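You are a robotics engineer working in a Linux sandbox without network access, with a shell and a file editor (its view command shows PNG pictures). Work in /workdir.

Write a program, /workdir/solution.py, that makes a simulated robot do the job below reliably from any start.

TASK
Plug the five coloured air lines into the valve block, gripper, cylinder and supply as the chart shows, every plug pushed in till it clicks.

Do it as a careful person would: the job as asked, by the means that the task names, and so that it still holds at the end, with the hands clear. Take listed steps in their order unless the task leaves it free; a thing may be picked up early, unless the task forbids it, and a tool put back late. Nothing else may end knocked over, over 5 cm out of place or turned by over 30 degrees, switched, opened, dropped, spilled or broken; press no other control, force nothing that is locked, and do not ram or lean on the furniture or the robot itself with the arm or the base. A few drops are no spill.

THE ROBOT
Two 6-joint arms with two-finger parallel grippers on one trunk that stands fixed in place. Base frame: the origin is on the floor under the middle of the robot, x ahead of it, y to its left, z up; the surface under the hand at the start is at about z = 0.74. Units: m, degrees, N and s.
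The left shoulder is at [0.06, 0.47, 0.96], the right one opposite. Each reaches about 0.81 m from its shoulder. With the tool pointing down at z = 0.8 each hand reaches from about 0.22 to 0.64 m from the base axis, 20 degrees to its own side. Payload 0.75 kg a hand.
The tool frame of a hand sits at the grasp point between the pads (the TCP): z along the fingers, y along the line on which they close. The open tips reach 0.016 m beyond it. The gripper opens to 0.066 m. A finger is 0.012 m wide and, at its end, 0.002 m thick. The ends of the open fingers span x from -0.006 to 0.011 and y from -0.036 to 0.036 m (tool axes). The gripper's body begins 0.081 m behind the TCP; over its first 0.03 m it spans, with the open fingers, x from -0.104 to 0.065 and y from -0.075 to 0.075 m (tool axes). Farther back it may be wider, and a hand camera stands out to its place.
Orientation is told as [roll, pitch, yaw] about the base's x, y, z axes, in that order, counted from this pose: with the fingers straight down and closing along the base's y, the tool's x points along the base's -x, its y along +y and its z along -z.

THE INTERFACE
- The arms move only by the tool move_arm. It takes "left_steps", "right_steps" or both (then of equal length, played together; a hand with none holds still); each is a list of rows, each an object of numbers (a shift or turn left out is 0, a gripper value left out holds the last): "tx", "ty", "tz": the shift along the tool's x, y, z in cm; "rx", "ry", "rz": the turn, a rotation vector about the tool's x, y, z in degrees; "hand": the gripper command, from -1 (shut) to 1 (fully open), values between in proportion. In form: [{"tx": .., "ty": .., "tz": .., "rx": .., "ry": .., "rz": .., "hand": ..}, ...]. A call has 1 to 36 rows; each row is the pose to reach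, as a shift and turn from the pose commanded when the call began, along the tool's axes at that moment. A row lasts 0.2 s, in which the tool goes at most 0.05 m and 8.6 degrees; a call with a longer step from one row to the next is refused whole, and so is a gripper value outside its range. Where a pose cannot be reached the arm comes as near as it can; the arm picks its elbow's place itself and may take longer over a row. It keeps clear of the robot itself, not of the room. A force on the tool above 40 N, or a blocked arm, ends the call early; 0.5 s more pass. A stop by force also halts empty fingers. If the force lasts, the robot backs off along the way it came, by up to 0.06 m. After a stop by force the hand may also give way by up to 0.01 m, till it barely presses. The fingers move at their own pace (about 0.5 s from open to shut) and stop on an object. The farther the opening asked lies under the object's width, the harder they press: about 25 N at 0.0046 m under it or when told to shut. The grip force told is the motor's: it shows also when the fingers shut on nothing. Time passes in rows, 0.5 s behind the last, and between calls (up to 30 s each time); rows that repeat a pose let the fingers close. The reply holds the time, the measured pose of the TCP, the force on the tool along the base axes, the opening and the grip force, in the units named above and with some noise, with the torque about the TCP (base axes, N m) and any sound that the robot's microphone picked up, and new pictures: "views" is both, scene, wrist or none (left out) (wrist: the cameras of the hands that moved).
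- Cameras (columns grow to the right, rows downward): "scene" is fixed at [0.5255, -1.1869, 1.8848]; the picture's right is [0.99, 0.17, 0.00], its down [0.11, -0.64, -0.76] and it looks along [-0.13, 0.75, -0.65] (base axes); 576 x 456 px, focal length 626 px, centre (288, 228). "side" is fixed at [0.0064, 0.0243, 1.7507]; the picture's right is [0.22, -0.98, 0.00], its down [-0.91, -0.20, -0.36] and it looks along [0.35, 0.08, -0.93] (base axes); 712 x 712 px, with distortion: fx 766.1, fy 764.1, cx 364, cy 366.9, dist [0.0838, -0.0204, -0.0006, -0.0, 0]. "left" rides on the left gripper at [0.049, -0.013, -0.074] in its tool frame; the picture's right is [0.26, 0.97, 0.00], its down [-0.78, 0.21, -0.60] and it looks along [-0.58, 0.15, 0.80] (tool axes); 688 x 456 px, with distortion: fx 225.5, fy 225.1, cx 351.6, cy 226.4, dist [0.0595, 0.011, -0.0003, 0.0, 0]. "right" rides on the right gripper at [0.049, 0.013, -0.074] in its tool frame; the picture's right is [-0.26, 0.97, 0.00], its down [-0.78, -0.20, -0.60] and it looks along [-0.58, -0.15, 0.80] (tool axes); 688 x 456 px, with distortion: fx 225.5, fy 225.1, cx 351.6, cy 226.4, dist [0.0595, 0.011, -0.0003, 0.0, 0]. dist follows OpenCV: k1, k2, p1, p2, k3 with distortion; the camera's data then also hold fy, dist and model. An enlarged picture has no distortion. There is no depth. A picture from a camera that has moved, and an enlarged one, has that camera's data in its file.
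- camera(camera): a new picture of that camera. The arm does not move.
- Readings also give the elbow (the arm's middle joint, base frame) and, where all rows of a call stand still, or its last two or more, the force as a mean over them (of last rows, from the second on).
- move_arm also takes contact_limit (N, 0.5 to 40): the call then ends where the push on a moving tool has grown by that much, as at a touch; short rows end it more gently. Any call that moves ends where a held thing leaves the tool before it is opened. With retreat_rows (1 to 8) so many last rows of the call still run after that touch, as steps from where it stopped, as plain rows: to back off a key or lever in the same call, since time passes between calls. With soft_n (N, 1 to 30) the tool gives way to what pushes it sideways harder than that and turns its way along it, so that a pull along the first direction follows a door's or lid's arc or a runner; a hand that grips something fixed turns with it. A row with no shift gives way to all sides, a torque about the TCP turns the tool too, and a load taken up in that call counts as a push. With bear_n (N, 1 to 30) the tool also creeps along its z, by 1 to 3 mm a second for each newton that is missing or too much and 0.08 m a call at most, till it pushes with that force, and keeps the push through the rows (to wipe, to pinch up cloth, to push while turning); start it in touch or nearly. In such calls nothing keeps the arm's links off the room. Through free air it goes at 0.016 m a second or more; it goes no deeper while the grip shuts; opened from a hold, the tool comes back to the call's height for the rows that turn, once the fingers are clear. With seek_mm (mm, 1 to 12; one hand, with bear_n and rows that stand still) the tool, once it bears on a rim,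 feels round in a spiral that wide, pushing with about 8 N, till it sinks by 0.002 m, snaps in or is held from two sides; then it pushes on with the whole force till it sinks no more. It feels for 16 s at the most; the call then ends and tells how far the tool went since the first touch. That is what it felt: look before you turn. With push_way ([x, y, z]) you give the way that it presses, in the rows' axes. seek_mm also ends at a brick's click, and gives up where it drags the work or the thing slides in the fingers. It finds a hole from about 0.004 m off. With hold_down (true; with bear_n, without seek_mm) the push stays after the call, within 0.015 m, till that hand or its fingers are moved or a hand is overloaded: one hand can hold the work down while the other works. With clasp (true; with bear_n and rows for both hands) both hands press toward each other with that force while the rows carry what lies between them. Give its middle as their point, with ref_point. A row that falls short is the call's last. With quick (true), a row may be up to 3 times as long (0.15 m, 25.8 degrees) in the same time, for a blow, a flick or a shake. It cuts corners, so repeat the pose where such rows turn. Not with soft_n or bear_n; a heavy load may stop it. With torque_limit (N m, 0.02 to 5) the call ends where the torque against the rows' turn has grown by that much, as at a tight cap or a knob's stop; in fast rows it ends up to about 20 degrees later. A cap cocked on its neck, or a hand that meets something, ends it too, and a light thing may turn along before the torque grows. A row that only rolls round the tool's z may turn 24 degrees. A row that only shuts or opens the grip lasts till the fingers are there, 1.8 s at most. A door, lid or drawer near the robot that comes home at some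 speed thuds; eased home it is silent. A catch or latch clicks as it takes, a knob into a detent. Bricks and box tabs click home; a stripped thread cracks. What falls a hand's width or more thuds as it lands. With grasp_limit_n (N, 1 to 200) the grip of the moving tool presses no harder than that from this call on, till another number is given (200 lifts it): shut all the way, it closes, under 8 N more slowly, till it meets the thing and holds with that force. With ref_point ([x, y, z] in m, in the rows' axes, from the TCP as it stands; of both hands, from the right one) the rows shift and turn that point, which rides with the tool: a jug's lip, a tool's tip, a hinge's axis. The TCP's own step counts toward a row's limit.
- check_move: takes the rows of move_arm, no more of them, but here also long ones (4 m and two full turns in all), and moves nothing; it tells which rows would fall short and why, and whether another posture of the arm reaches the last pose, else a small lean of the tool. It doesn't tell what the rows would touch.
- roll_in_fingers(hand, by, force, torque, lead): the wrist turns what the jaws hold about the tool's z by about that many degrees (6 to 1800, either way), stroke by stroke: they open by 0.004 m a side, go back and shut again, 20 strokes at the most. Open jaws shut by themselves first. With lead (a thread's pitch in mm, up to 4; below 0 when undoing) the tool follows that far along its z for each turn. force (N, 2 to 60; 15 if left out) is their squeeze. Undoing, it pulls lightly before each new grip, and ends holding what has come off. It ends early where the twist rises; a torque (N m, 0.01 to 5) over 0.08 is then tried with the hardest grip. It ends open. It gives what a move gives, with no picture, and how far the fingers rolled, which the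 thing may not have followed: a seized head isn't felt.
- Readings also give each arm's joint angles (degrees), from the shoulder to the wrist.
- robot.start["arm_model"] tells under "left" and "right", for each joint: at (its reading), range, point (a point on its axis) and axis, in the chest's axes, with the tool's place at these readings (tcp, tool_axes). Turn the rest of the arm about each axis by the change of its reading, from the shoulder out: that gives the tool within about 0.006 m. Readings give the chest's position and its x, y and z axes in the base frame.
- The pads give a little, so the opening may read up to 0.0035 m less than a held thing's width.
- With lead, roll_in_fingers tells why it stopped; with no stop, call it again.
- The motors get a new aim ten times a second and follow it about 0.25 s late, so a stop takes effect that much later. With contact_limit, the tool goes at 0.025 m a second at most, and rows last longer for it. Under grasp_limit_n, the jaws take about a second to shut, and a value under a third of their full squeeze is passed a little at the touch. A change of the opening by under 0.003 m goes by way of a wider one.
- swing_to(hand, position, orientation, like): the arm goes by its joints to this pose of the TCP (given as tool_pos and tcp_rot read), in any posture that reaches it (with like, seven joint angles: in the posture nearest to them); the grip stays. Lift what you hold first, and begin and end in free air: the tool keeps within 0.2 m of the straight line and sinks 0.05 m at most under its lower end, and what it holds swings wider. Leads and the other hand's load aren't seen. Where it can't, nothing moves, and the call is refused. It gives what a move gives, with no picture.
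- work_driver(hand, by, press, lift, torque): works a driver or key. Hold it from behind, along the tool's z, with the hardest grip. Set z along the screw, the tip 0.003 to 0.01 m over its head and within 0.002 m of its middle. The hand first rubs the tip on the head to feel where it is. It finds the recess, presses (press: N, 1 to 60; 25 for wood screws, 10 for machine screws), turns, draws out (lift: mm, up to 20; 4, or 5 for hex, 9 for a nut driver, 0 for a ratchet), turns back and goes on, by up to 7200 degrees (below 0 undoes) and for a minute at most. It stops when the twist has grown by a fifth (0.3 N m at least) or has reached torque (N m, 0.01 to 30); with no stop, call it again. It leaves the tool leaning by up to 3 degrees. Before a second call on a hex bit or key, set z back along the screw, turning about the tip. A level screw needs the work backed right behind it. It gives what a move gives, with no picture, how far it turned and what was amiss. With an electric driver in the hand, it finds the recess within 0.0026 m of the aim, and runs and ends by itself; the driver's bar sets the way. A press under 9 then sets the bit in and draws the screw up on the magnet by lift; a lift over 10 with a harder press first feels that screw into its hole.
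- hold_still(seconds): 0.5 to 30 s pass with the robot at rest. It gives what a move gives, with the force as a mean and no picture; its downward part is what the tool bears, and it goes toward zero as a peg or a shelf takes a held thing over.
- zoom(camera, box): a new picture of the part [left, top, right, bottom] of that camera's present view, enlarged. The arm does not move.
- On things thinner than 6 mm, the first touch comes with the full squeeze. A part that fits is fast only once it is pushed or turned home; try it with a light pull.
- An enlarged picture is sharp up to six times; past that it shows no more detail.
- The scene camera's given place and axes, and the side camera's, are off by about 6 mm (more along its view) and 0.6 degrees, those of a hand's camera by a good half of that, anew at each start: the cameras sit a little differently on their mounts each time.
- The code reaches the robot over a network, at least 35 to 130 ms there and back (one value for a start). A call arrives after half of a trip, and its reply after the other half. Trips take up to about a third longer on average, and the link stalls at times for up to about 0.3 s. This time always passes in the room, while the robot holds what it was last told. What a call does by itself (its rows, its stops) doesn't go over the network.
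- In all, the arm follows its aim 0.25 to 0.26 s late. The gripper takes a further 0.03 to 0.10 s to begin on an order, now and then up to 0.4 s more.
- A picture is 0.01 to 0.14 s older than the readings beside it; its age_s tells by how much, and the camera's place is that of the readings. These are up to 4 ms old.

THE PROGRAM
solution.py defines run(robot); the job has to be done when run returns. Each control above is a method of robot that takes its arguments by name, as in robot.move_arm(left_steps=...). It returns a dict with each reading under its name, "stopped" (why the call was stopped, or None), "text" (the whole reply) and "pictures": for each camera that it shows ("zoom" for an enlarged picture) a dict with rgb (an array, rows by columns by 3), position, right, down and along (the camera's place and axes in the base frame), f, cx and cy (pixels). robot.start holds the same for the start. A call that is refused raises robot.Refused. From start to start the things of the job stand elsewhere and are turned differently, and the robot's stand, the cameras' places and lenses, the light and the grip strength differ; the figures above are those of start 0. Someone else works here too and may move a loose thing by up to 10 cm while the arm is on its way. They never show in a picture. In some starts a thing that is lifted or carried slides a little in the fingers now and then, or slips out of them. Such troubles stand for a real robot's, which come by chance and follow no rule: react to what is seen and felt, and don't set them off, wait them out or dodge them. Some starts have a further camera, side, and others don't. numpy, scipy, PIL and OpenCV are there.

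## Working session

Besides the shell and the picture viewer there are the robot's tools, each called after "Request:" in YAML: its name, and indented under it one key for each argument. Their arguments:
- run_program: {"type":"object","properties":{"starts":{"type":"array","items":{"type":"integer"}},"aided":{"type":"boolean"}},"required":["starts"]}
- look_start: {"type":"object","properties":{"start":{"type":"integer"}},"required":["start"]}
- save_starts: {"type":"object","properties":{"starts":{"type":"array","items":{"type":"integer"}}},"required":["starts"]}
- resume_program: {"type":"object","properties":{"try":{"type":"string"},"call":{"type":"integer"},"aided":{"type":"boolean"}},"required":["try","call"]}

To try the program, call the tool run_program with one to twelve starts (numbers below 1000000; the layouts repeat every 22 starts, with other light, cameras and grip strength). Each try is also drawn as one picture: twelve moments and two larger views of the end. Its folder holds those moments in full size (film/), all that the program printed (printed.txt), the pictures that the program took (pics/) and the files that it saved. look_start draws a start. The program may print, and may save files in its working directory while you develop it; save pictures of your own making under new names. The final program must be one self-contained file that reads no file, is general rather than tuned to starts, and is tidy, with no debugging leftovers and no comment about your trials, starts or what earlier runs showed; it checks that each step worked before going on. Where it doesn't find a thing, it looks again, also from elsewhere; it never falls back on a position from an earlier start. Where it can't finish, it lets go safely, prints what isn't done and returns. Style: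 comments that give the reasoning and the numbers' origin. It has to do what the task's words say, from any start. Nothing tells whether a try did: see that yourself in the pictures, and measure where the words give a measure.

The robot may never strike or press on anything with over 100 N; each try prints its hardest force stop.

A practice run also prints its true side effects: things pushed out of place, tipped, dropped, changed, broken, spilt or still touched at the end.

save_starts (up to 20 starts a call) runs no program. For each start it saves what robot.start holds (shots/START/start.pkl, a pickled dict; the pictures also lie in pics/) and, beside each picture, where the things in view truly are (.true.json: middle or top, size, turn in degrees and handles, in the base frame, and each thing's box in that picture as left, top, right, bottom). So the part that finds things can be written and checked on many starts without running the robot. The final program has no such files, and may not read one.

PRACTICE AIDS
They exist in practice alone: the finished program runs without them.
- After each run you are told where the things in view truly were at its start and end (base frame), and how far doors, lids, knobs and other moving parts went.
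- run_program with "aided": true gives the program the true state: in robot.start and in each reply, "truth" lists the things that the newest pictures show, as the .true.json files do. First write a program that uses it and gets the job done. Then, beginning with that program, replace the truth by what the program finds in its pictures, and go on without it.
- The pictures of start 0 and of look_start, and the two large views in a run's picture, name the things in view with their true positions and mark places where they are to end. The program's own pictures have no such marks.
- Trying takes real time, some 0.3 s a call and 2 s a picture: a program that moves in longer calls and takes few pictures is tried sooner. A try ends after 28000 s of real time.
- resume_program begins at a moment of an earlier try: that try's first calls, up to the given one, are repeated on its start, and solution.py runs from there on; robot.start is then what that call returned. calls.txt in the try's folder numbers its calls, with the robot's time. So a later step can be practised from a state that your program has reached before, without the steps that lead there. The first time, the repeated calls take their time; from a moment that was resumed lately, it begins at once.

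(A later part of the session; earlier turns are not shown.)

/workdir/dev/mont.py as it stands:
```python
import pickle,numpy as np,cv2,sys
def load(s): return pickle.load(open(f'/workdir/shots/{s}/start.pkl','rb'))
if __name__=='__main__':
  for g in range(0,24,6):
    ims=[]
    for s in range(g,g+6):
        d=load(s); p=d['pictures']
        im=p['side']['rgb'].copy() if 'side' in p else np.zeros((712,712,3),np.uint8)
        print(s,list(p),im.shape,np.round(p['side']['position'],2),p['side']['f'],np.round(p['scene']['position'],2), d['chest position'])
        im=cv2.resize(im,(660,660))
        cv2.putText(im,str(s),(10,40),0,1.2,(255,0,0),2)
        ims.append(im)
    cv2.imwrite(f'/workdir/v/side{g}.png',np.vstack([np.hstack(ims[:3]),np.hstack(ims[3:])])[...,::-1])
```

View /workdir/v/a.png

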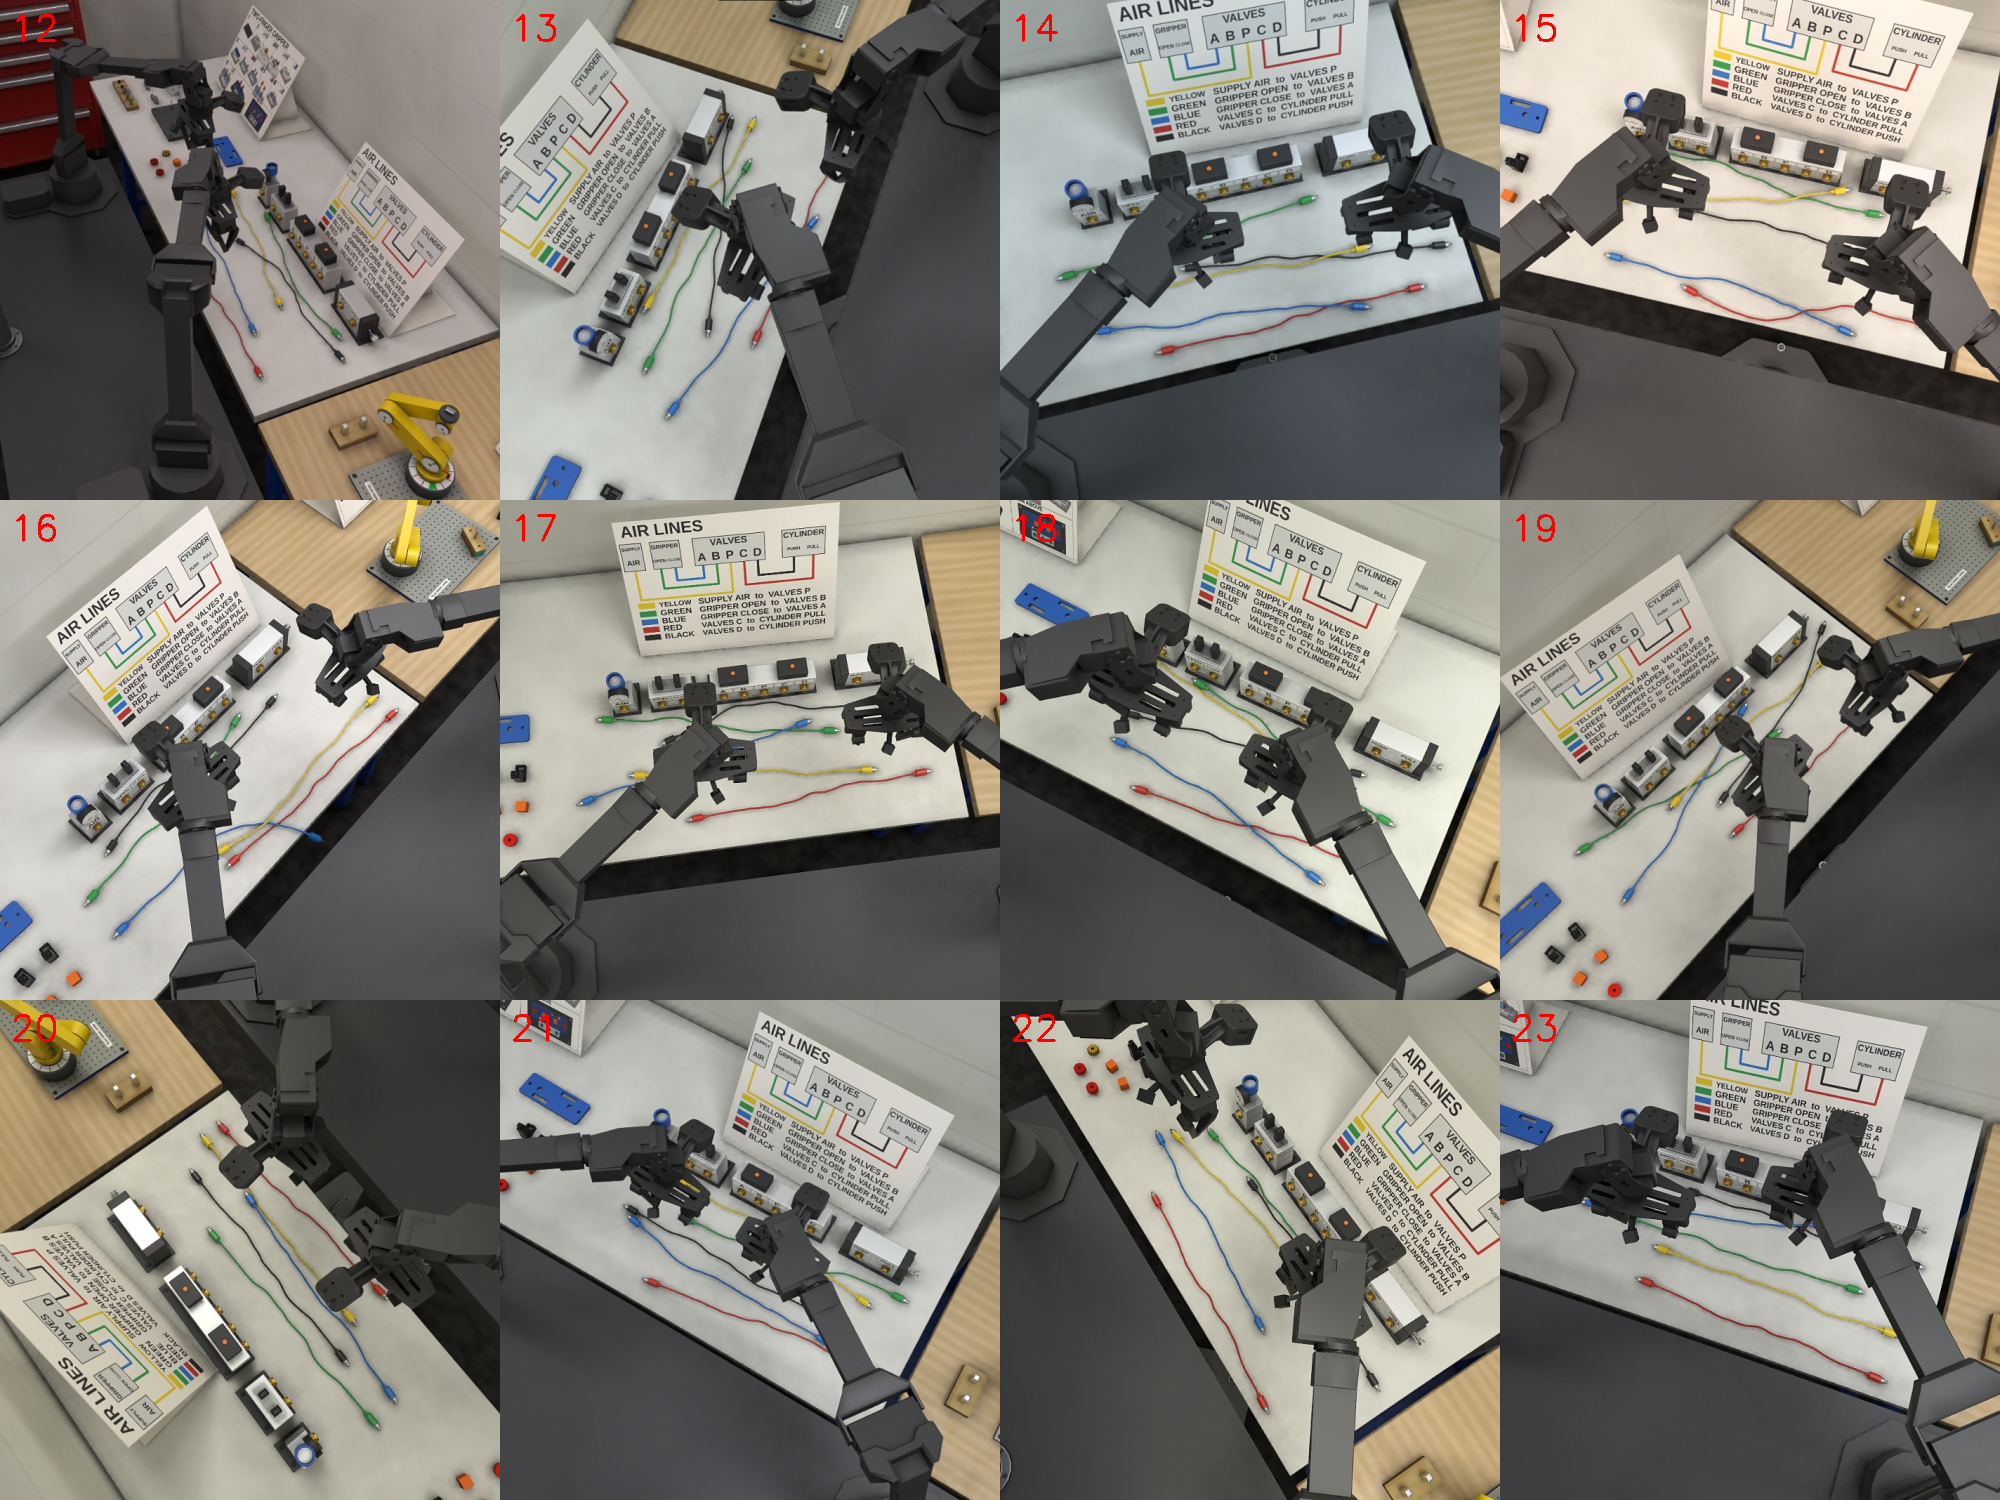

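View /workdir/v/b.png

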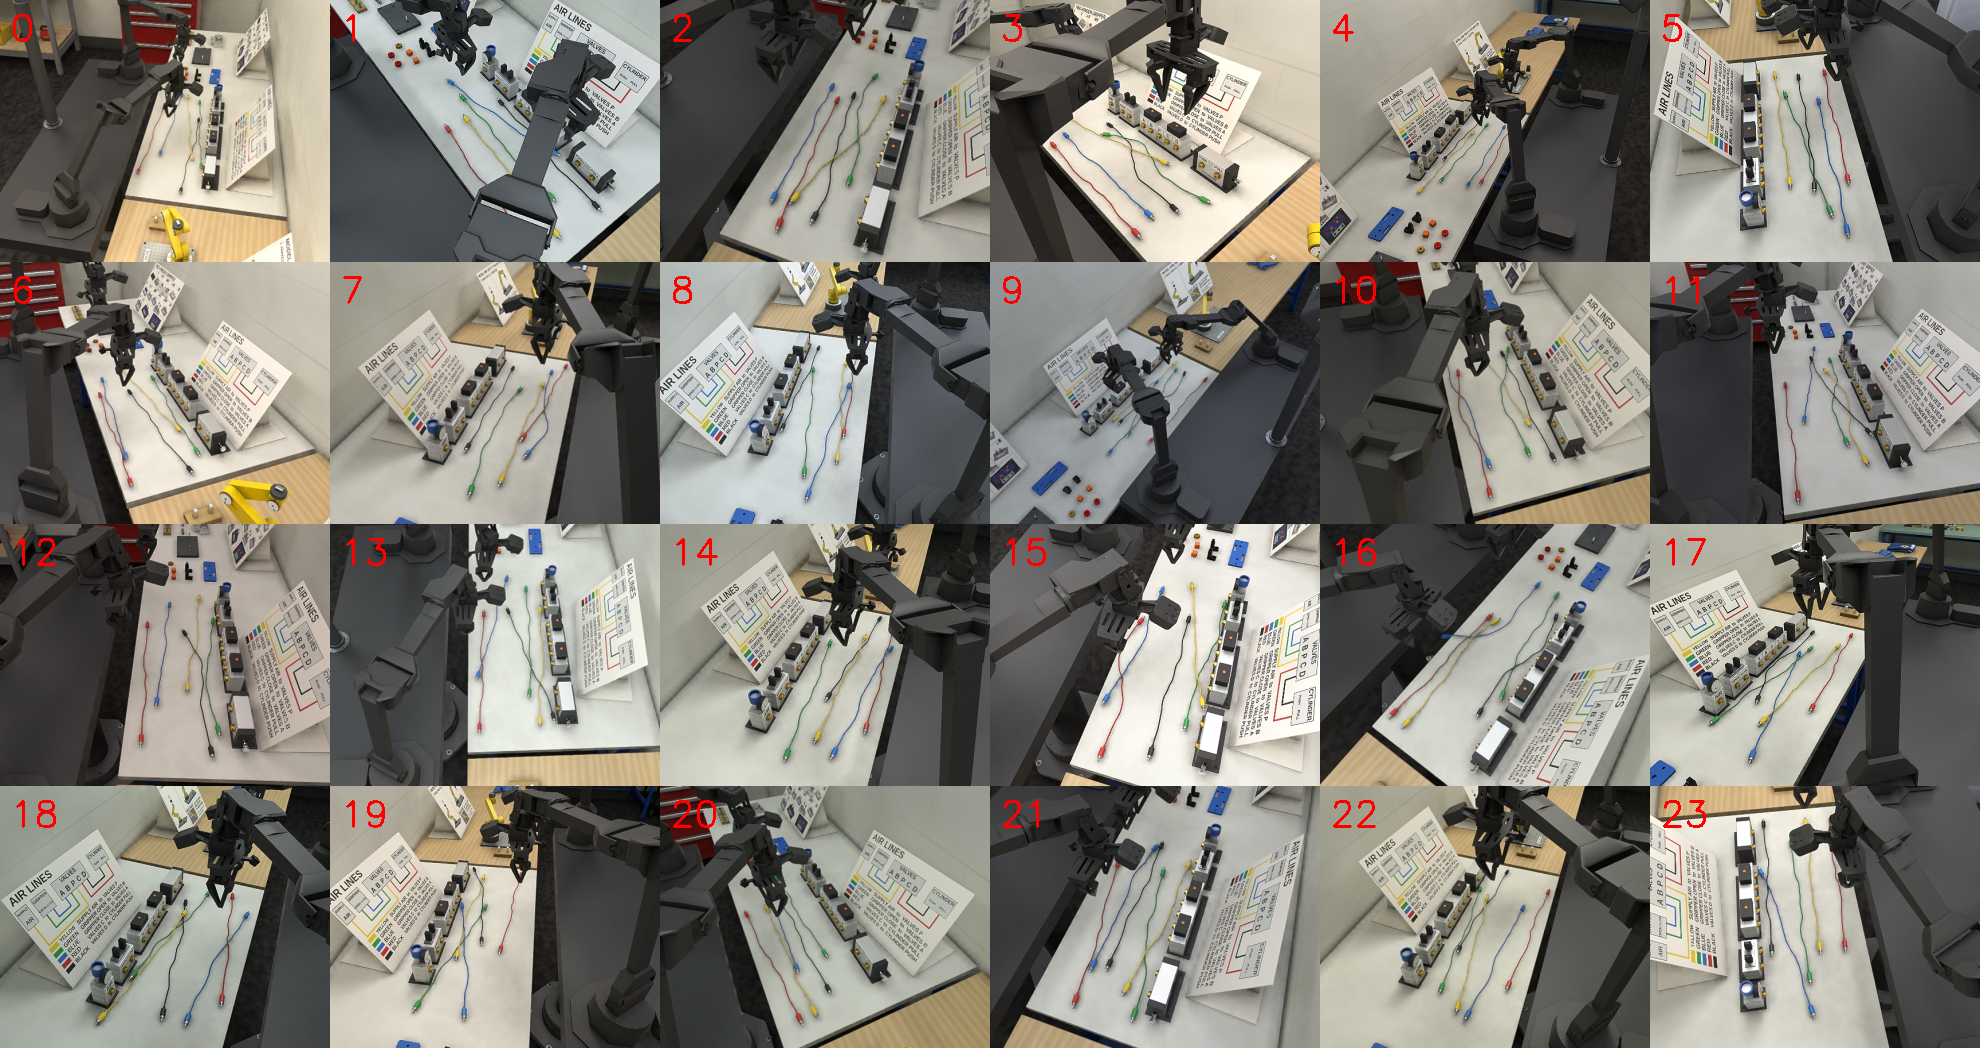

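```bash
cd /workdir; cat > dev/m3.py <<'E'
import sys; sys.path.insert(0,'/workdir/dev')
from mont import *
import json
names=set()
for s in range(23):
    T={}
    for c in ['side','scene','left','right']:
        for t in json.load(open(f'shots/{s}/pics/000_{c}.true.json'))['things']:
            names.add(t['name'])
            if 'plug' not in t['name'] and 'chart' not in t['name']: continue
            T[(t['name'],tuple(t['centre']))]=t
    print(s,' '.join(f"{k[0][:3]}({k[1][0]*100:.0f},{k[1][1]*100:.0f}{','+str(round(k[1][2]*1000-747)) if abs(k[1][2]-.747)>.0005 and 'plug' in k[0] else ''},{t.get('yaw'):.0f})" for k,t in sorted(T.items())))
print(names)
E
python3 dev/m3.py
```

```text
0 air(71,2,-91) bla(42,-23,-11) bla(45,25,-6) blu(30,-2,-13) blu(34,45,-12) gre(44,40,-3) gre(49,-7,-2) red(23,-15,-12) red(26,32,-13) yel(37,44,4) yel(45,-3,5)
1 bla(47,-42,-6) bla(48,5,-9) blu(39,24,4) blu(50,-22,-67) gre(38,15,-8) gre(38,-32,-7) red(24,-40,-12) red(27,7,-13) yel(32,-41,-10) yel(34,6,-11)
2 air(71,9,-84) bla(36,25,-8) bla(40,-22,-14) blu(27,27,-7) blu(28,-20,-7) gre(40,38,-19) gre(45,-8,-3) red(31,21,-5) red(33,-26,1) yel(33,-18,168) yel(46,27,-6)
3 bla(40,-34,-15) bla(50,11,-9) blu(34,-31,-8) blu(34,16,-8) gre(45,7,-54) gre(49,-38,3) red(28,-34,-9) red(28,14,-9) yel(41,28,0) yel(51,-19,-69)
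4 bla(49,-33,-12) bla(52,15,-12) blu(34,-20,-9) blu(35,27,-8) gre(44,-19,-12) gre(47,28,-12) red(30,23,-7) red(31,-24,-7) yel(48,-10,-13) yel(52,38,-14)
5 air(67,-4,-89) bla(36,-20,-7) bla(37,28,-12) blu(30,41,-7) blu(30,-6,-8) gre(33,35,2) gre(42,-11,4) red(26,-21,-9) red(27,26,-10) yel(43,25,-7) yel(45,-22,-6)
6 bla(41,14,-1) bla(47,-34,-1) blu(30,-21,-10) blu(32,26,-10) gre(52,-27,-9) gre(53,21,-9) red(28,-32,-8) red(29,15,-8) yel(42,32,1) yel(51,-14,2)
7 bla(46,-33,-5) bla(47,14,-5) blu(29,11,-25) blu(30,-35,-10) gre(39,-20,-19) gre(40,28,2) red(25,-42,-12) red(32,5,-18) yel(32,-26,-10) yel(33,22,-11)
8 bla(52,-27,-11) bla(54,20,-11) blu(34,-5,-29) blu(40,42,-16) gre(42,35,2) gre(50,-12,2) red(32,18,-5) red(33,-29,-6) yel(33,29,-4) yel(37,-19,-12)
9 air(72,16,-92) bla(36,-17,-3) bla(44,28,-2) blu(38,43,-4) blu(44,-4,0) gre(37,31,-6) gre(41,-16,-9) red(24,-19,-11) red(26,28,-11) yel(44,-20,-12) yel(48,28,-12)
10 bla(45,24,16) bla(47,-24,-2) blu(23,26,-12) blu(28,-21,-7) gre(40,-20,-6) gre(48,25,1,-110) red(26,-29,-11) red(26,18,-95) yel(37,36,-8) yel(44,-10,3)
11 bla(43,30,4,-174) bla(54,-16,17) blu(34,-7,-24) blu(46,39,-22) gre(46,-19,-4) gre(51,28,-11) red(29,-34,-9) red(30,13,-10) yel(47,20,-69) yel(50,-26,4)
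12 bla(43,20,-66) bla(50,-26,4) blu(34,-11,-12) blu(37,37,-12) gre(52,-20,9) gre(54,27,173) red(29,24,-7) red(30,-23,-7) yel(44,-5,-18) yel(50,42,-19)
13 bla(41,18,6) bla(54,-27,-5) blu(29,-10,-104) blu(41,35,-23) gre(47,-18,-98) gre(49,29,-10) red(29,-30,-10) red(31,17,-12) yel(50,-29,-11) yel(54,18,-13)
14 bla(32,-33,-14) bla(39,14,-15) blu(24,-16,-103) blu(31,31,-12) gre(42,36,-3) gre(47,-11,-3) red(24,21,-6) red(25,-26,-6) yel(35,-19,-89) yel(37,28,-11)
15 bla(44,28,-7) bla(45,-20,-7) blu(28,-9,-100) blu(32,38,-10) gre(52,-9,2) gre(55,38,-10) red(29,23,-23) red(32,-23,-10) yel(42,44,12) yel(55,-2,-68)
16 bla(50,-12,3) bla(52,35,1) blu(23,5,-20,-162) blu(39,45,-6) gre(47,44,0) gre(52,-3,7) red(28,-26,-10) red(32,21,-10) yel(33,-26,-8) yel(35,20,-107)
17 bla(49,21,-70) bla(52,-25,-11) blu(38,39,12) blu(49,-8,4) gre(47,-13,-15) gre(55,34,-19) red(32,17,-4) red(35,-30,-4) yel(37,-19,-12) yel(42,28,-87)
18 bla(42,28,2) bla(51,-18,96) blu(29,-19,-6) blu(35,28,-6) gre(45,-27,-16) gre(54,20,-15) red(28,18,3) red(36,-28,5) yel(50,-12,5,-178) yel(56,35,-14)
19 bla(43,17,-170) bla(55,-29,22) blu(43,45,5) blu(54,-1,-61) gre(45,-1,-28) gre(57,44,-18) red(32,-27,-13) red(36,20,-13) yel(49,-22,9) yel(50,25,-80)
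20 air(75,-11,-82) bla(42,21,-7) bla(43,-26,-7) blu(37,-15,-7) blu(39,32,-8) gre(45,34,-5) gre(47,-14,-5) red(28,16,-4) red(32,-31,-4) yel(36,16,-6) yel(36,-31,-5)
21 air(70,-2,-93) bla(37,-20,-8) bla(37,27,-8) blu(32,-22,-5) blu(35,25,-16) gre(41,16,-7) gre(48,-31,-5) red(25,15,4) red(32,-32,2) yel(44,-25,-22) yel(48,22,-14)
22 bla(42,-23,-11) bla(45,25,-6) blu(30,-2,-13) blu(34,45,-12) gre(44,40,-3) gre(49,-7,-2) red(23,-15,-12) red(26,32,-13) yel(37,44,4) yel(45,-3,5)
{'black hose plug', 'yellow hose plug', 'red air line', 'green hose plug', 'model finger', 'blue hose plug', 'black air line', 'blue air line', 'air line chart', 'finger tip', 'red hose plug', 'green air line', 'yellow air line', 'model forearm'}
```

```bash
cd /workdir; cat > dev/base.py <<'E'
import numpy as np, cv2, pickle, math
from scipy.spatial.transform import Rotation as Rot
R0=np.diag([-1.,1.,-1.])
def rpy2R(r): return Rot.from_euler('xyz',r,degrees=True).as_matrix()@R0
def R2rpy(R): return Rot.from_matrix(R@R0).as_euler('xyz',degrees=True)
class Bot:
    def __init__(s,robot):
        s.r=robot; s.last=robot.start; s.log=[]
    def pose(s,h): return np.array(s.last[h+'_tool_pos']),rpy2R(s.last[h+'_tcp_rot'])
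    def note(s,res,tag=''):
        if h:=[k for k in res if k.endswith('tool_pos')]: s.last=res
        s.log.append((tag,res)); return res
    def show(s,h,tag=''):
        l=s.last; print(tag,h,'t',l['time_s'],l[h+'_tool_pos'],l[h+'_tcp_rot'],'F',l[h+'_ft_force'],'w',l[h+'_width'],l[h+'_finger_force'],'stop',l['stopped'],{k:v for k,v in l.items() if 'sound' in k})
    def rows(s,h,p,R,step=0.04,ang=8,hand=None,n=None):
        p0,Rc=s.pose(h); d=Rc.T@(np.array(p)-p0); rv=Rot.from_matrix(Rc.T@R).as_rotvec(degrees=True)
        n=n or max(1,math.ceil(np.linalg.norm(d)/step),math.ceil(np.linalg.norm(rv)/ang))
        out=[]
        for i in range(1,n+1):
            a=i/n; r=dict(zip(['tx','ty','tz','rx','ry','rz'],map(float,[*(d*100*a),*(rv*a)])))
            if hand is not None: r['hand']=hand
            out.append(r)
        return out
    def go(s,h,p,rpy,hand=None,step=0.04,**kw):
        return s.note(s.r.move_arm(**{h+'_steps':s.rows(h,p,rpy2R(rpy),hand=hand,step=step)},**kw),'go')
    def rel(s,h,d,n=1,hand=None,**kw):
        p,R=s.pose(h)
        return s.note(s.r.move_arm(**{h+'_steps':s.rows(h,p+np.array(d),R,hand=hand,n=n)},**kw),'rel')
    def cam(s,c): return s.note(s.r.camera(camera=c),'cam '+c)['pictures'][c]
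    def zoom(s,c,box): return s.note(s.r.zoom(camera=c,box=[int(b) for b in box]),'zoom '+c)['pictures']['zoom']
    def save(s): pickle.dump(s.log,open('log.pkl','wb'))
def proj(pic,P):
    P=np.atleast_2d(P)-pic['position']; x=P@pic['right']; y=P@pic['down']; z=P@pic['along']; x=x/z;y=y/z
    if pic.get('dist') is not None:
        k1,k2,p1,p2,k3=pic['dist']; r=x*x+y*y; g=1+k1*r+k2*r*r+k3*r**3
        x,y=x*g+2*p1*x*y+p2*(r+2*x*x),y*g+p1*(r+2*y*y)+2*p2*x*y
    return np.c_[pic['cx']+pic['f']*x,pic['cy']+pic.get('fy',pic['f'])*y]
E
cat > solution.py <<'E'
import sys,os,time; sys.path.insert(0,'/workdir/dev')
print(os.getcwd(), os.listdir('.'))
from base import *
def run(robot):
    b=Bot(robot)
    print([a for a in dir(robot) if not a.startswith('_')])
    r=b.go('left',[0.25,0.62,1.0],[0,0,0]); print(r['text']); print(list(r))
    r=b.go('right',[0.25,-0.45,1.0],[0,0,0]); b.show('right')
    p=b.cam('side'); print(b.log[-1][1]['text'])
    for y in (0.33,0.2,0.05,-0.15):
        u,v=proj(p,[0.55,y,0.77])[0]
        z=b.zoom('side',[u-60,v-60,u+60,v+60]); print({k:(v.shape if k=='rgb' else v) for k,v in z.items()})
    print(b.log[-1][1]['text'])
    for y in (0.3,0.1):
        b.go('left',[0.45,y,0.86],[0,0,0]); b.show('left')
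        b.cam('left')
        z=b.zoom('left',[230,100,460,260]); print({k:(v.shape if k=='rgb' else v) for k,v in z.items()})
    b.go('left',[0.49,0.1,0.80],[0,0,0],hand=-0.3); b.show('left')
    b.cam('left')
    z=b.zoom('left',[270,130,420,280]); print({k:(v.shape if k=='rgb' else v) for k,v in z.items()})
    p=b.cam('scene')
    u,v=proj(p,b.pose('left')[0]+[0,0,0.04])[0]
    z=b.zoom('scene',[u-50,v-50,u+50,v+50])
    b.save()
E
```

```text
(no output)
```

Request:
run_program:
  starts: [0]

```text
start 0: the program ran to its end; ended at 13 s after 18 calls; force stops 0; side effects: none; picture: runs/003_start0/film.png
truly, at the start (base frame, m): red air line middle [0.243, 0.086, 0.743]; red hose plug middle [0.259, 0.322, 0.747], turned -13.0 degrees; red hose plug middle [0.227, -0.151, 0.747], turned -12.0 degrees; blue air line middle [0.32, 0.213, 0.743]; blue hose plug middle [0.339, 0.45, 0.747], turned -12.0 degrees; blue hose plug middle [0.301, -0.023, 0.747], turned -13.0 degrees; yellow air line middle [0.411, 0.201, 0.743]; yellow hose plug middle [0.373, 0.436, 0.747], turned 4.0 degrees; yellow hose plug middle [0.45, -0.033, 0.747], turned 5.0 degrees; black air line middle [0.441, 0.01, 0.743]; black hose plug middle [0.451, 0.247, 0.747], turned -6.0 degrees; black hose plug middle [0.424, -0.227, 0.747], turned -11.0 degrees; green air line middle [0.468, 0.162, 0.743]; green hose plug middle [0.442, 0.397, 0.747], turned -3.0 degrees; green hose plug middle [0.494, -0.074, 0.747], turned -2.0 degrees; air line chart middle [0.706, 0.021, 0.873], turned -91.0 degrees
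truly, at the end (base frame, m): red air line middle [0.243, 0.086, 0.743]; red hose plug middle [0.259, 0.322, 0.747], turned -13.0 degrees; red hose plug middle [0.227, -0.151, 0.747], turned -12.0 degrees; blue air line middle [0.32, 0.213, 0.743]; blue hose plug middle [0.339, 0.45, 0.747], turned -12.0 degrees; blue hose plug middle [0.301, -0.023, 0.747], turned -13.0 degrees; yellow air line middle [0.411, 0.201, 0.743]; yellow hose plug middle [0.373, 0.436, 0.747], turned 4.0 degrees; yellow hose plug middle [0.45, -0.033, 0.747], turned 5.0 degrees; black air line middle [0.441, 0.01, 0.743]; black hose plug middle [0.451, 0.247, 0.747], turned -6.0 degrees; black hose plug middle [0.424, -0.227, 0.747], turned -11.0 degrees; green air line middle [0.468, 0.162, 0.743]; green hose plug middle [0.442, 0.397, 0.747], turned -3.0 degrees; green hose plug middle [0.494, -0.074, 0.747], turned -2.0 degrees; model forearm middle [0.441, -0.494, 0.922], turned to 120.0 degrees (shut 0.0, open 120.0)
truly, parts that move: model forearm turns from 0 (shut) to 120 (open) degrees: 120 at the start, 120 to 120 on the way, 120 at the end
es', 'left_elbow', 'right_tool_pos', 'right_tcp_rot', 'right_ft_force', 'right_ft_torque', 'right_width', 'right_finger_force', 'right_joint angles', 'right_elbow', "left joints allow a turn about the tool's z of", 'chest position', 'chest axes', 'pictures']
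 right t 5.2 [0.2516, -0.4492, 0.9996] [0.8, -0.2, 0.0] F [7.2, 0.6, 2.0] w 0.0657 0.1 stop None {}
taken
{'position': array([0.0064, 0.0243, 1.7507]), 'right': array([ 0.218 , -0.9759,  0.    ]), 'down': array([-0.9102, -0.2033, -0.3608]), 'along': array([ 0.3521,  0.0787, -0.9326]), 'f': 4563.9, 'cx': 1084.3, 'cy': 1180.4, 'age_s': 0.13, 'rgb': (712, 712, 3)}
{'position': array([0.0064, 0.0243, 1.7507]), 'right': array([ 0.218 , -0.9759,  0.    ]), 'down': array([-0.9102, -0.2033, -0.3608]), 'along': array([ 0.3521,  0.0787, -0.9326]), 'f': 4551.4, 'cx': 575.1, 'cy': 1073.0, 'age_s': 0.12, 'rgb': (712, 712, 3)}
{'position': array([0.0064, 0.0243, 1.7507]), 'right': array([ 0.218 , -0.9759,  0.    ]), 'down': array([-0.9102, -0.2033, -0.3608]), 'along': array([ 0.3521,  0.0787, -0.9326]), 'f': 4554.6, 'cx': -23.8, 'cy': 960.8, 'age_s': 0.13, 'rgb': (712, 712, 3)}
{'position': array([0.0064, 0.0243, 1.7507]), 'right': array([ 0.218 , -0.9759,  0.    ]), 'down': array([-0.9102, -0.2033, -0.3608]), 'along': array([ 0.3521,  0.0787, -0.9326]), 'f': 4554.6, 'cx': -841.2, 'cy': 799.5, 'age_s': 0.106, 'rgb': (712, 712, 3)}
5.95 times; it has an f, cx and cy of its own
 left t 8.3 [0.4487, 0.3058, 0.8584] [1.0, 0.0, -0.1] F [-9.4, 4.8, -0.1] w 0.066 0.0 stop None {}
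{'position': array([0.4007, 0.2898, 0.9307]), 'right': array([-0.2542,  0.967 ,  0.0153]), 'down': array([0.7763, 0.1945, 0.5996]), 'along': array([ 0.5769,  0.1643, -0.8001]), 'f': 646.4, 'cx': 362.0, 'cy': 355.9, 'age_s': 0.121, 'rgb': (452, 688, 3)}
 left t 10.4 [0.4529, 0.1014, 0.8587] [0.3, 0.0, 0.0] F [-13.9, 11.9, -0.9] w 0.066 0.1 stop None {}
{'position': array([0.4046, 0.0862, 0.9318]), 'right': array([-0.2556,  0.9668,  0.0022]), 'down': array([0.7755, 0.2036, 0.5976]), 'along': array([ 0.5773,  0.1545, -0.8017]), 'f': 646.4, 'cx': 362.0, 'cy': 355.9, 'age_s': 0.098, 'rgb': (452, 688, 3)}
 left t 12.1 [0.4901, 0.1016, 0.8004] [0.2, 0.2, 0.3] F [-14.1, 12.4, 2.7] w 0.0227 0.0 stop None {}
{'position': array([0.4419, 0.0862, 0.8733]), 'right': array([-0.2608,  0.9654,  0.0035]), 'down': array([0.7771, 0.2078, 0.5941]), 'along': array([ 0.5729,  0.1577, -0.8044]), 'f': 684.4, 'cx': 363.4, 'cy': 289.8, 'age_s': 0.118, 'rgb': (452, 688, 3)}
```

```bash
cd /workdir; ls -R runs/003_start0 | head -60; head -c 2500 runs/003_start0/printed.txt; cat runs/003_start0/calls.txt | cut -c1-200
```

```text
runs/003_start0:
calls.txt
film
film.png
log.pkl
pics
printed.txt
solution.py

runs/003_start0/film:
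00_0s.png
01_0s.png
02_5s.png
03_5s.png
04_5s.png
05_10s.png
06_10s.png
07_12s.png
08_12s.png
09_12s.png
10_13s.png
11_13s.png

runs/003_start0/pics:
000_left.json
000_left.png
000_right.json
000_right.png
000_scene.json
000_scene.png
000_side.json
000_side.png
004_side.json
004_side.png
005_zoom.json
005_zoom.png
006_zoom.json
006_zoom.png
007_zoom.json
007_zoom.png
008_zoom.json
008_zoom.png
010_left.json
010_left.png
011_zoom.json
011_zoom.png
014_left.json
014_left.png
015_zoom.json
015_zoom.png
017_left.json
017_left.png
018_zoom.json
018_zoom.png
019_scene.json
019_scene.png
020_zoom.json
020_zoom.png
/workdir/runs/003_start0 ['.link', 'solution.py', 'printed.txt', 'pics']
['Refused', 'start']
time_s: 2.4
left_tool_pos: [0.2475, 0.6165, 0.9964]
left_tcp_rot: [-1.1, 0.2, 0.0]
left_ft_force: [-5.0, -4.9, -2.9]
left_ft_torque: [-0.16, 0.32, 0.01]
left_width: 0.066
left_finger_force: 0.1
left_joint angles: [-38.5, -21.0, 0.0, 123.6, 0.7, 78.3, -38.8]
left_elbow: [0.0189, 0.4388, 1.2616]
right_tool_pos: [0.3507, -0.0364, 1.0213]
right_tcp_rot: [-0.8, 0.5, 0.3]
right_ft_force: [4.5, 5.6, 3.0]
right_ft_torque: [-0.17, 0.18, 0.0]
right_width: 0.0657
right_finger_force: 0.1
right_joint angles: [56.2, 38.1, 0.0, 40.1, 0.0, 102.8, 55.8]
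right_elbow: [0.1902, -0.2771, 1.1564]
left joints allow a turn about the tool's z of: [130.0, -210.0]
chest position: [-0.0001, -0.0001, 0.9602]
chest axes: [[1.0, 0.0, 0.0], [0.0, 1.0, 0.0], [0.0, 0.0, 1.0]]
['stopped', 'text', 'time_s', 'left_tool_pos', 'left_tcp_rot', 'left_ft_force', 'left_ft_torque', 'left_width', 'left_finger_force', 'left_joint angles', 'left_elbow', 'right_tool_pos', 'right_tcp_rot', 'right_ft_force', 'right_ft_torque', 'right_width', 'right_finger_force', 'right_joint angles', 'right_elbow', "left joints allow a turn about the tool's z of", 'chest position', 'chest axes', 'pictures']
 right t 5.2 [0.2516, -0.4492, 0.9996] [0.8, -0.2, 0.0] F [7.2, 0.6, 2.0] w 0.0657 0.1 stop None {}
taken
{'position': array([0.0064, 0.0243, 1.7507]), 'right': array([ 0.218 , -0.9759,  0.    ]), 'down': array([-0.9102, -0.2033, -0.3608]), 'along': array([ 0.3521,  0.0787, -0.9326]), 'f': 4563.9, 'cx': 1084.3, 'cy': 1180.4, 'age_s': 0.13, 'rgb': (712, 712, 3)}
{'position': array([0.0064, 0.0243, 1.7507]), 'right': array([ 0.218 , -0.9759,  0.    ]), 'down': array([-0.9102, -0.2033, -0.3608]), 'along': array([ 0.3521,  0.0787, -0.9326]), 'f': 4551.4, 'cx': 575.1, 'cy': 1073.0, 'age_s': 0.12, 'rgb': (712, 712, 3)}
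{'position': array([0.0064, 0.0243, 1.7507]), 'right': array([ 0.218 , -0.9759,  0.    ]), 'down': array([-0.9102, -0.2033, -0.3608]), 'along': array([ 0.3521,  0.0787, -0.9326]), 'f': 4554.6, 'cx': -23.8, 'cy': 960.8, 'age_s': 0.13, 'rgb': (712, 712, 3)}
{'position': array([0.0064, 0.0243, 1.7507]), 'right': array([ 0.218 , -0.9759,  0.    ]), 'down': array([-0.9102, -0.2033, -0.3608]), 'along': array([ 0.3521,  0.0787, -0.9326]), 'f': 4554.6, 'cx': -841.2, 'cy': 799.5, 'age_s': 0.106, 'rgb': (712, 712, 3)}
5.95 times; it has an f, cx and cy of its own
 left t 8.3 [0.4487, 0.3058, 0.8584] [1.0, 0.0, -0.1] F [-9.4, 41 2.4 s move_arm
2 5.2 s move_arm
3 5.3 s camera
4 5.4 s zoom
5 5.5 s zoom
6 5.6 s zoom
7 5.7 s zoom
8 8.3 s move_arm
9 8.4 s camera
10 8.5 s zoom
11 10.4 s move_arm
12 10.5 s camera
13 10.6 s zoom
14 12.1 s move_arm
15 12.2 s camera
16 12.3 s zoom
17 12.4 s camera
18 12.5 s zoom
```

```bash
cd /workdir; cat > dev/mo.py <<'E'
import sys,cv2,numpy as np
# mo.py out cols width files...
out,cols,w=sys.argv[1],int(sys.argv[2]),int(sys.argv[3]); ims=[]
for f in sys.argv[4:]:
    im=cv2.imread(f); im=cv2.resize(im,(w,round(im.shape[0]*w/im.shape[1])),interpolation=cv2.INTER_AREA if w<im.shape[1] else cv2.INTER_CUBIC)
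    cv2.putText(im,f.split('/')[-1][:-4],(4,16),0,0.55,(255,0,255),2); ims.append(im)
rows=[]
for i in range(0,len(ims),cols):
    r=ims[i:i+cols]; h=max(x.shape[0] for x in r)
    r=[cv2.copyMakeBorder(x,0,h-x.shape[0],0,0,cv2.BORDER_CONSTANT) for x in r]
    r+= [np.zeros((h,w,3),np.uint8)]*(cols-len(r)); rows.append(np.hstack(r))
cv2.imwrite(out,np.vstack(rows))
E
P=runs/003_start0/pics; python3 dev/mo.py v/a.png 3 640 $P/004_side.png $P/00[5-8]_zoom.png $P/020_zoom.png;  python3 dev/mo.py v/b.png 2 688 $P/01[0-8]*.png
```

```text
(no output)
```

View /workdir/v/a.png

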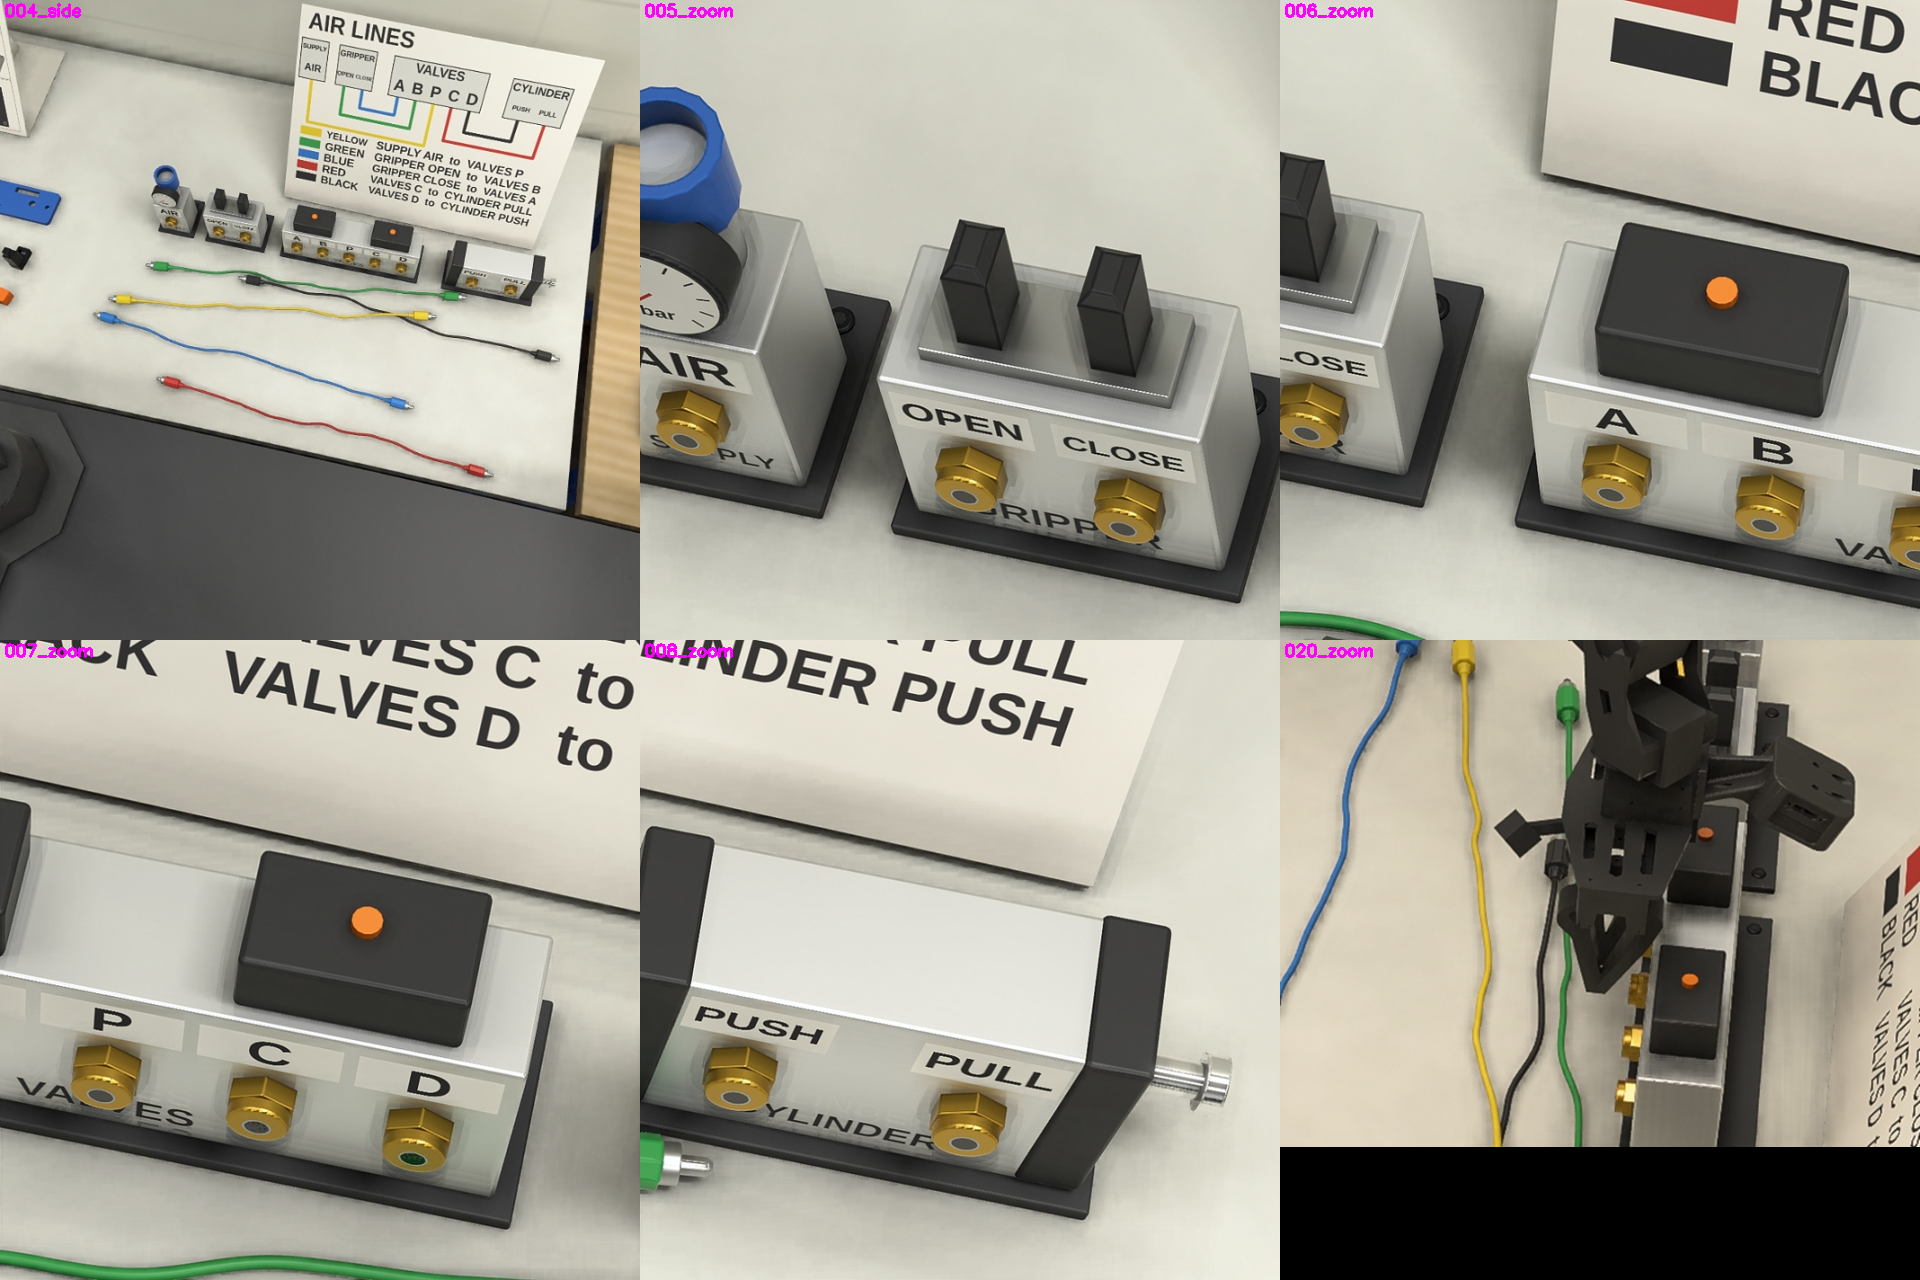

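View /workdir/v/b.png

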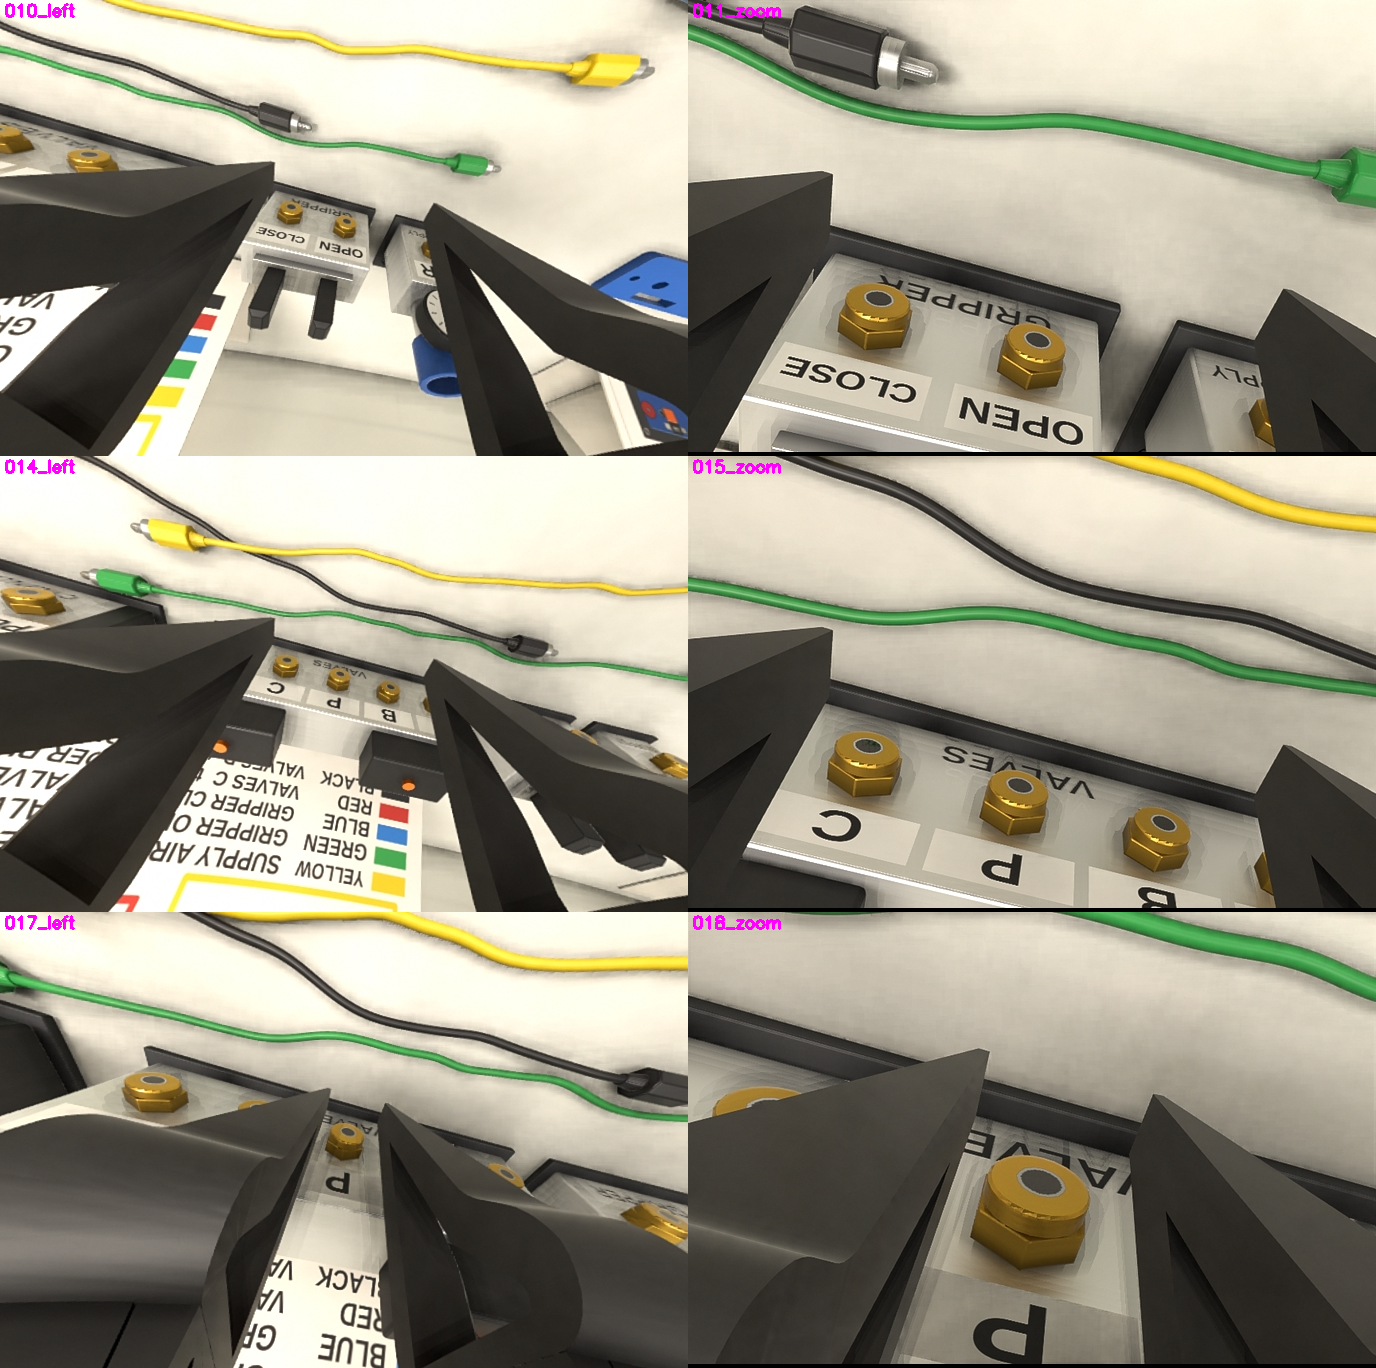

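```bash
cd /workdir; cat > solution.py <<'E'
import sys,os,time; sys.path.insert(0,'/workdir/dev')
from base import *
def run(robot):
    b=Bot(robot); b.note(robot.start,'start')
    b.go('right',[0.25,-0.45,1.0],[0,0,0])
    poses=[([0.33,0.25,1.05],[0,0,0]),([0.33,0.25,1.05],[0,-20,0]),([0.33,0.25,1.05],[0,-40,0]),([0.33,0.25,1.05],[0,-20,0]),([0.33,0.25,1.05],[0,0,0]),
      ([0.33,0.25,1.05],[0,0,30]),([0.33,0.25,1.05],[0,0,0]),([0.33,0.25,1.05],[0,0,-30]),([0.33,0.25,1.05],[0,0,-60]),([0.33,0.25,1.05],[0,0,-90]),
      ([0.38,0.35,1.0],[0,0,-90]),([0.38,0.35,1.0],[25,0,-90]),([0.38,0.35,1.0],[-25,0,-90]),([0.38,0.35,1.0],[0,-25,-90]),
      ([0.45,0.1,1.0],[0,0,0]),([0.45,0.1,1.0],[-25,0,0]),([0.45,0.1,1.0],[20,0,0]),([0.45,0.1,0.95],[0,-25,0]),([0.45,0.0,0.95],[0,-25,0]),([0.45,0.1,0.95],[0,-25,0]),([0.45,0.3,0.95],[0,-25,0]),
      ([0.38,0.1,1.0],[0,0,45]),([0.38,0.1,1.0],[0,0,90]),([0.38,0.1,1.0],[0,-25,90])]
    for p,r in poses:
        t=time.time()
        b.go('left',p,r,views='wrist'); b.show('left',f'{time.time()-t:.1f}')
    print(b.last['text'][:1500]); print(b.last['truth'])
    b.save()
E
```

```text
(no output)
```

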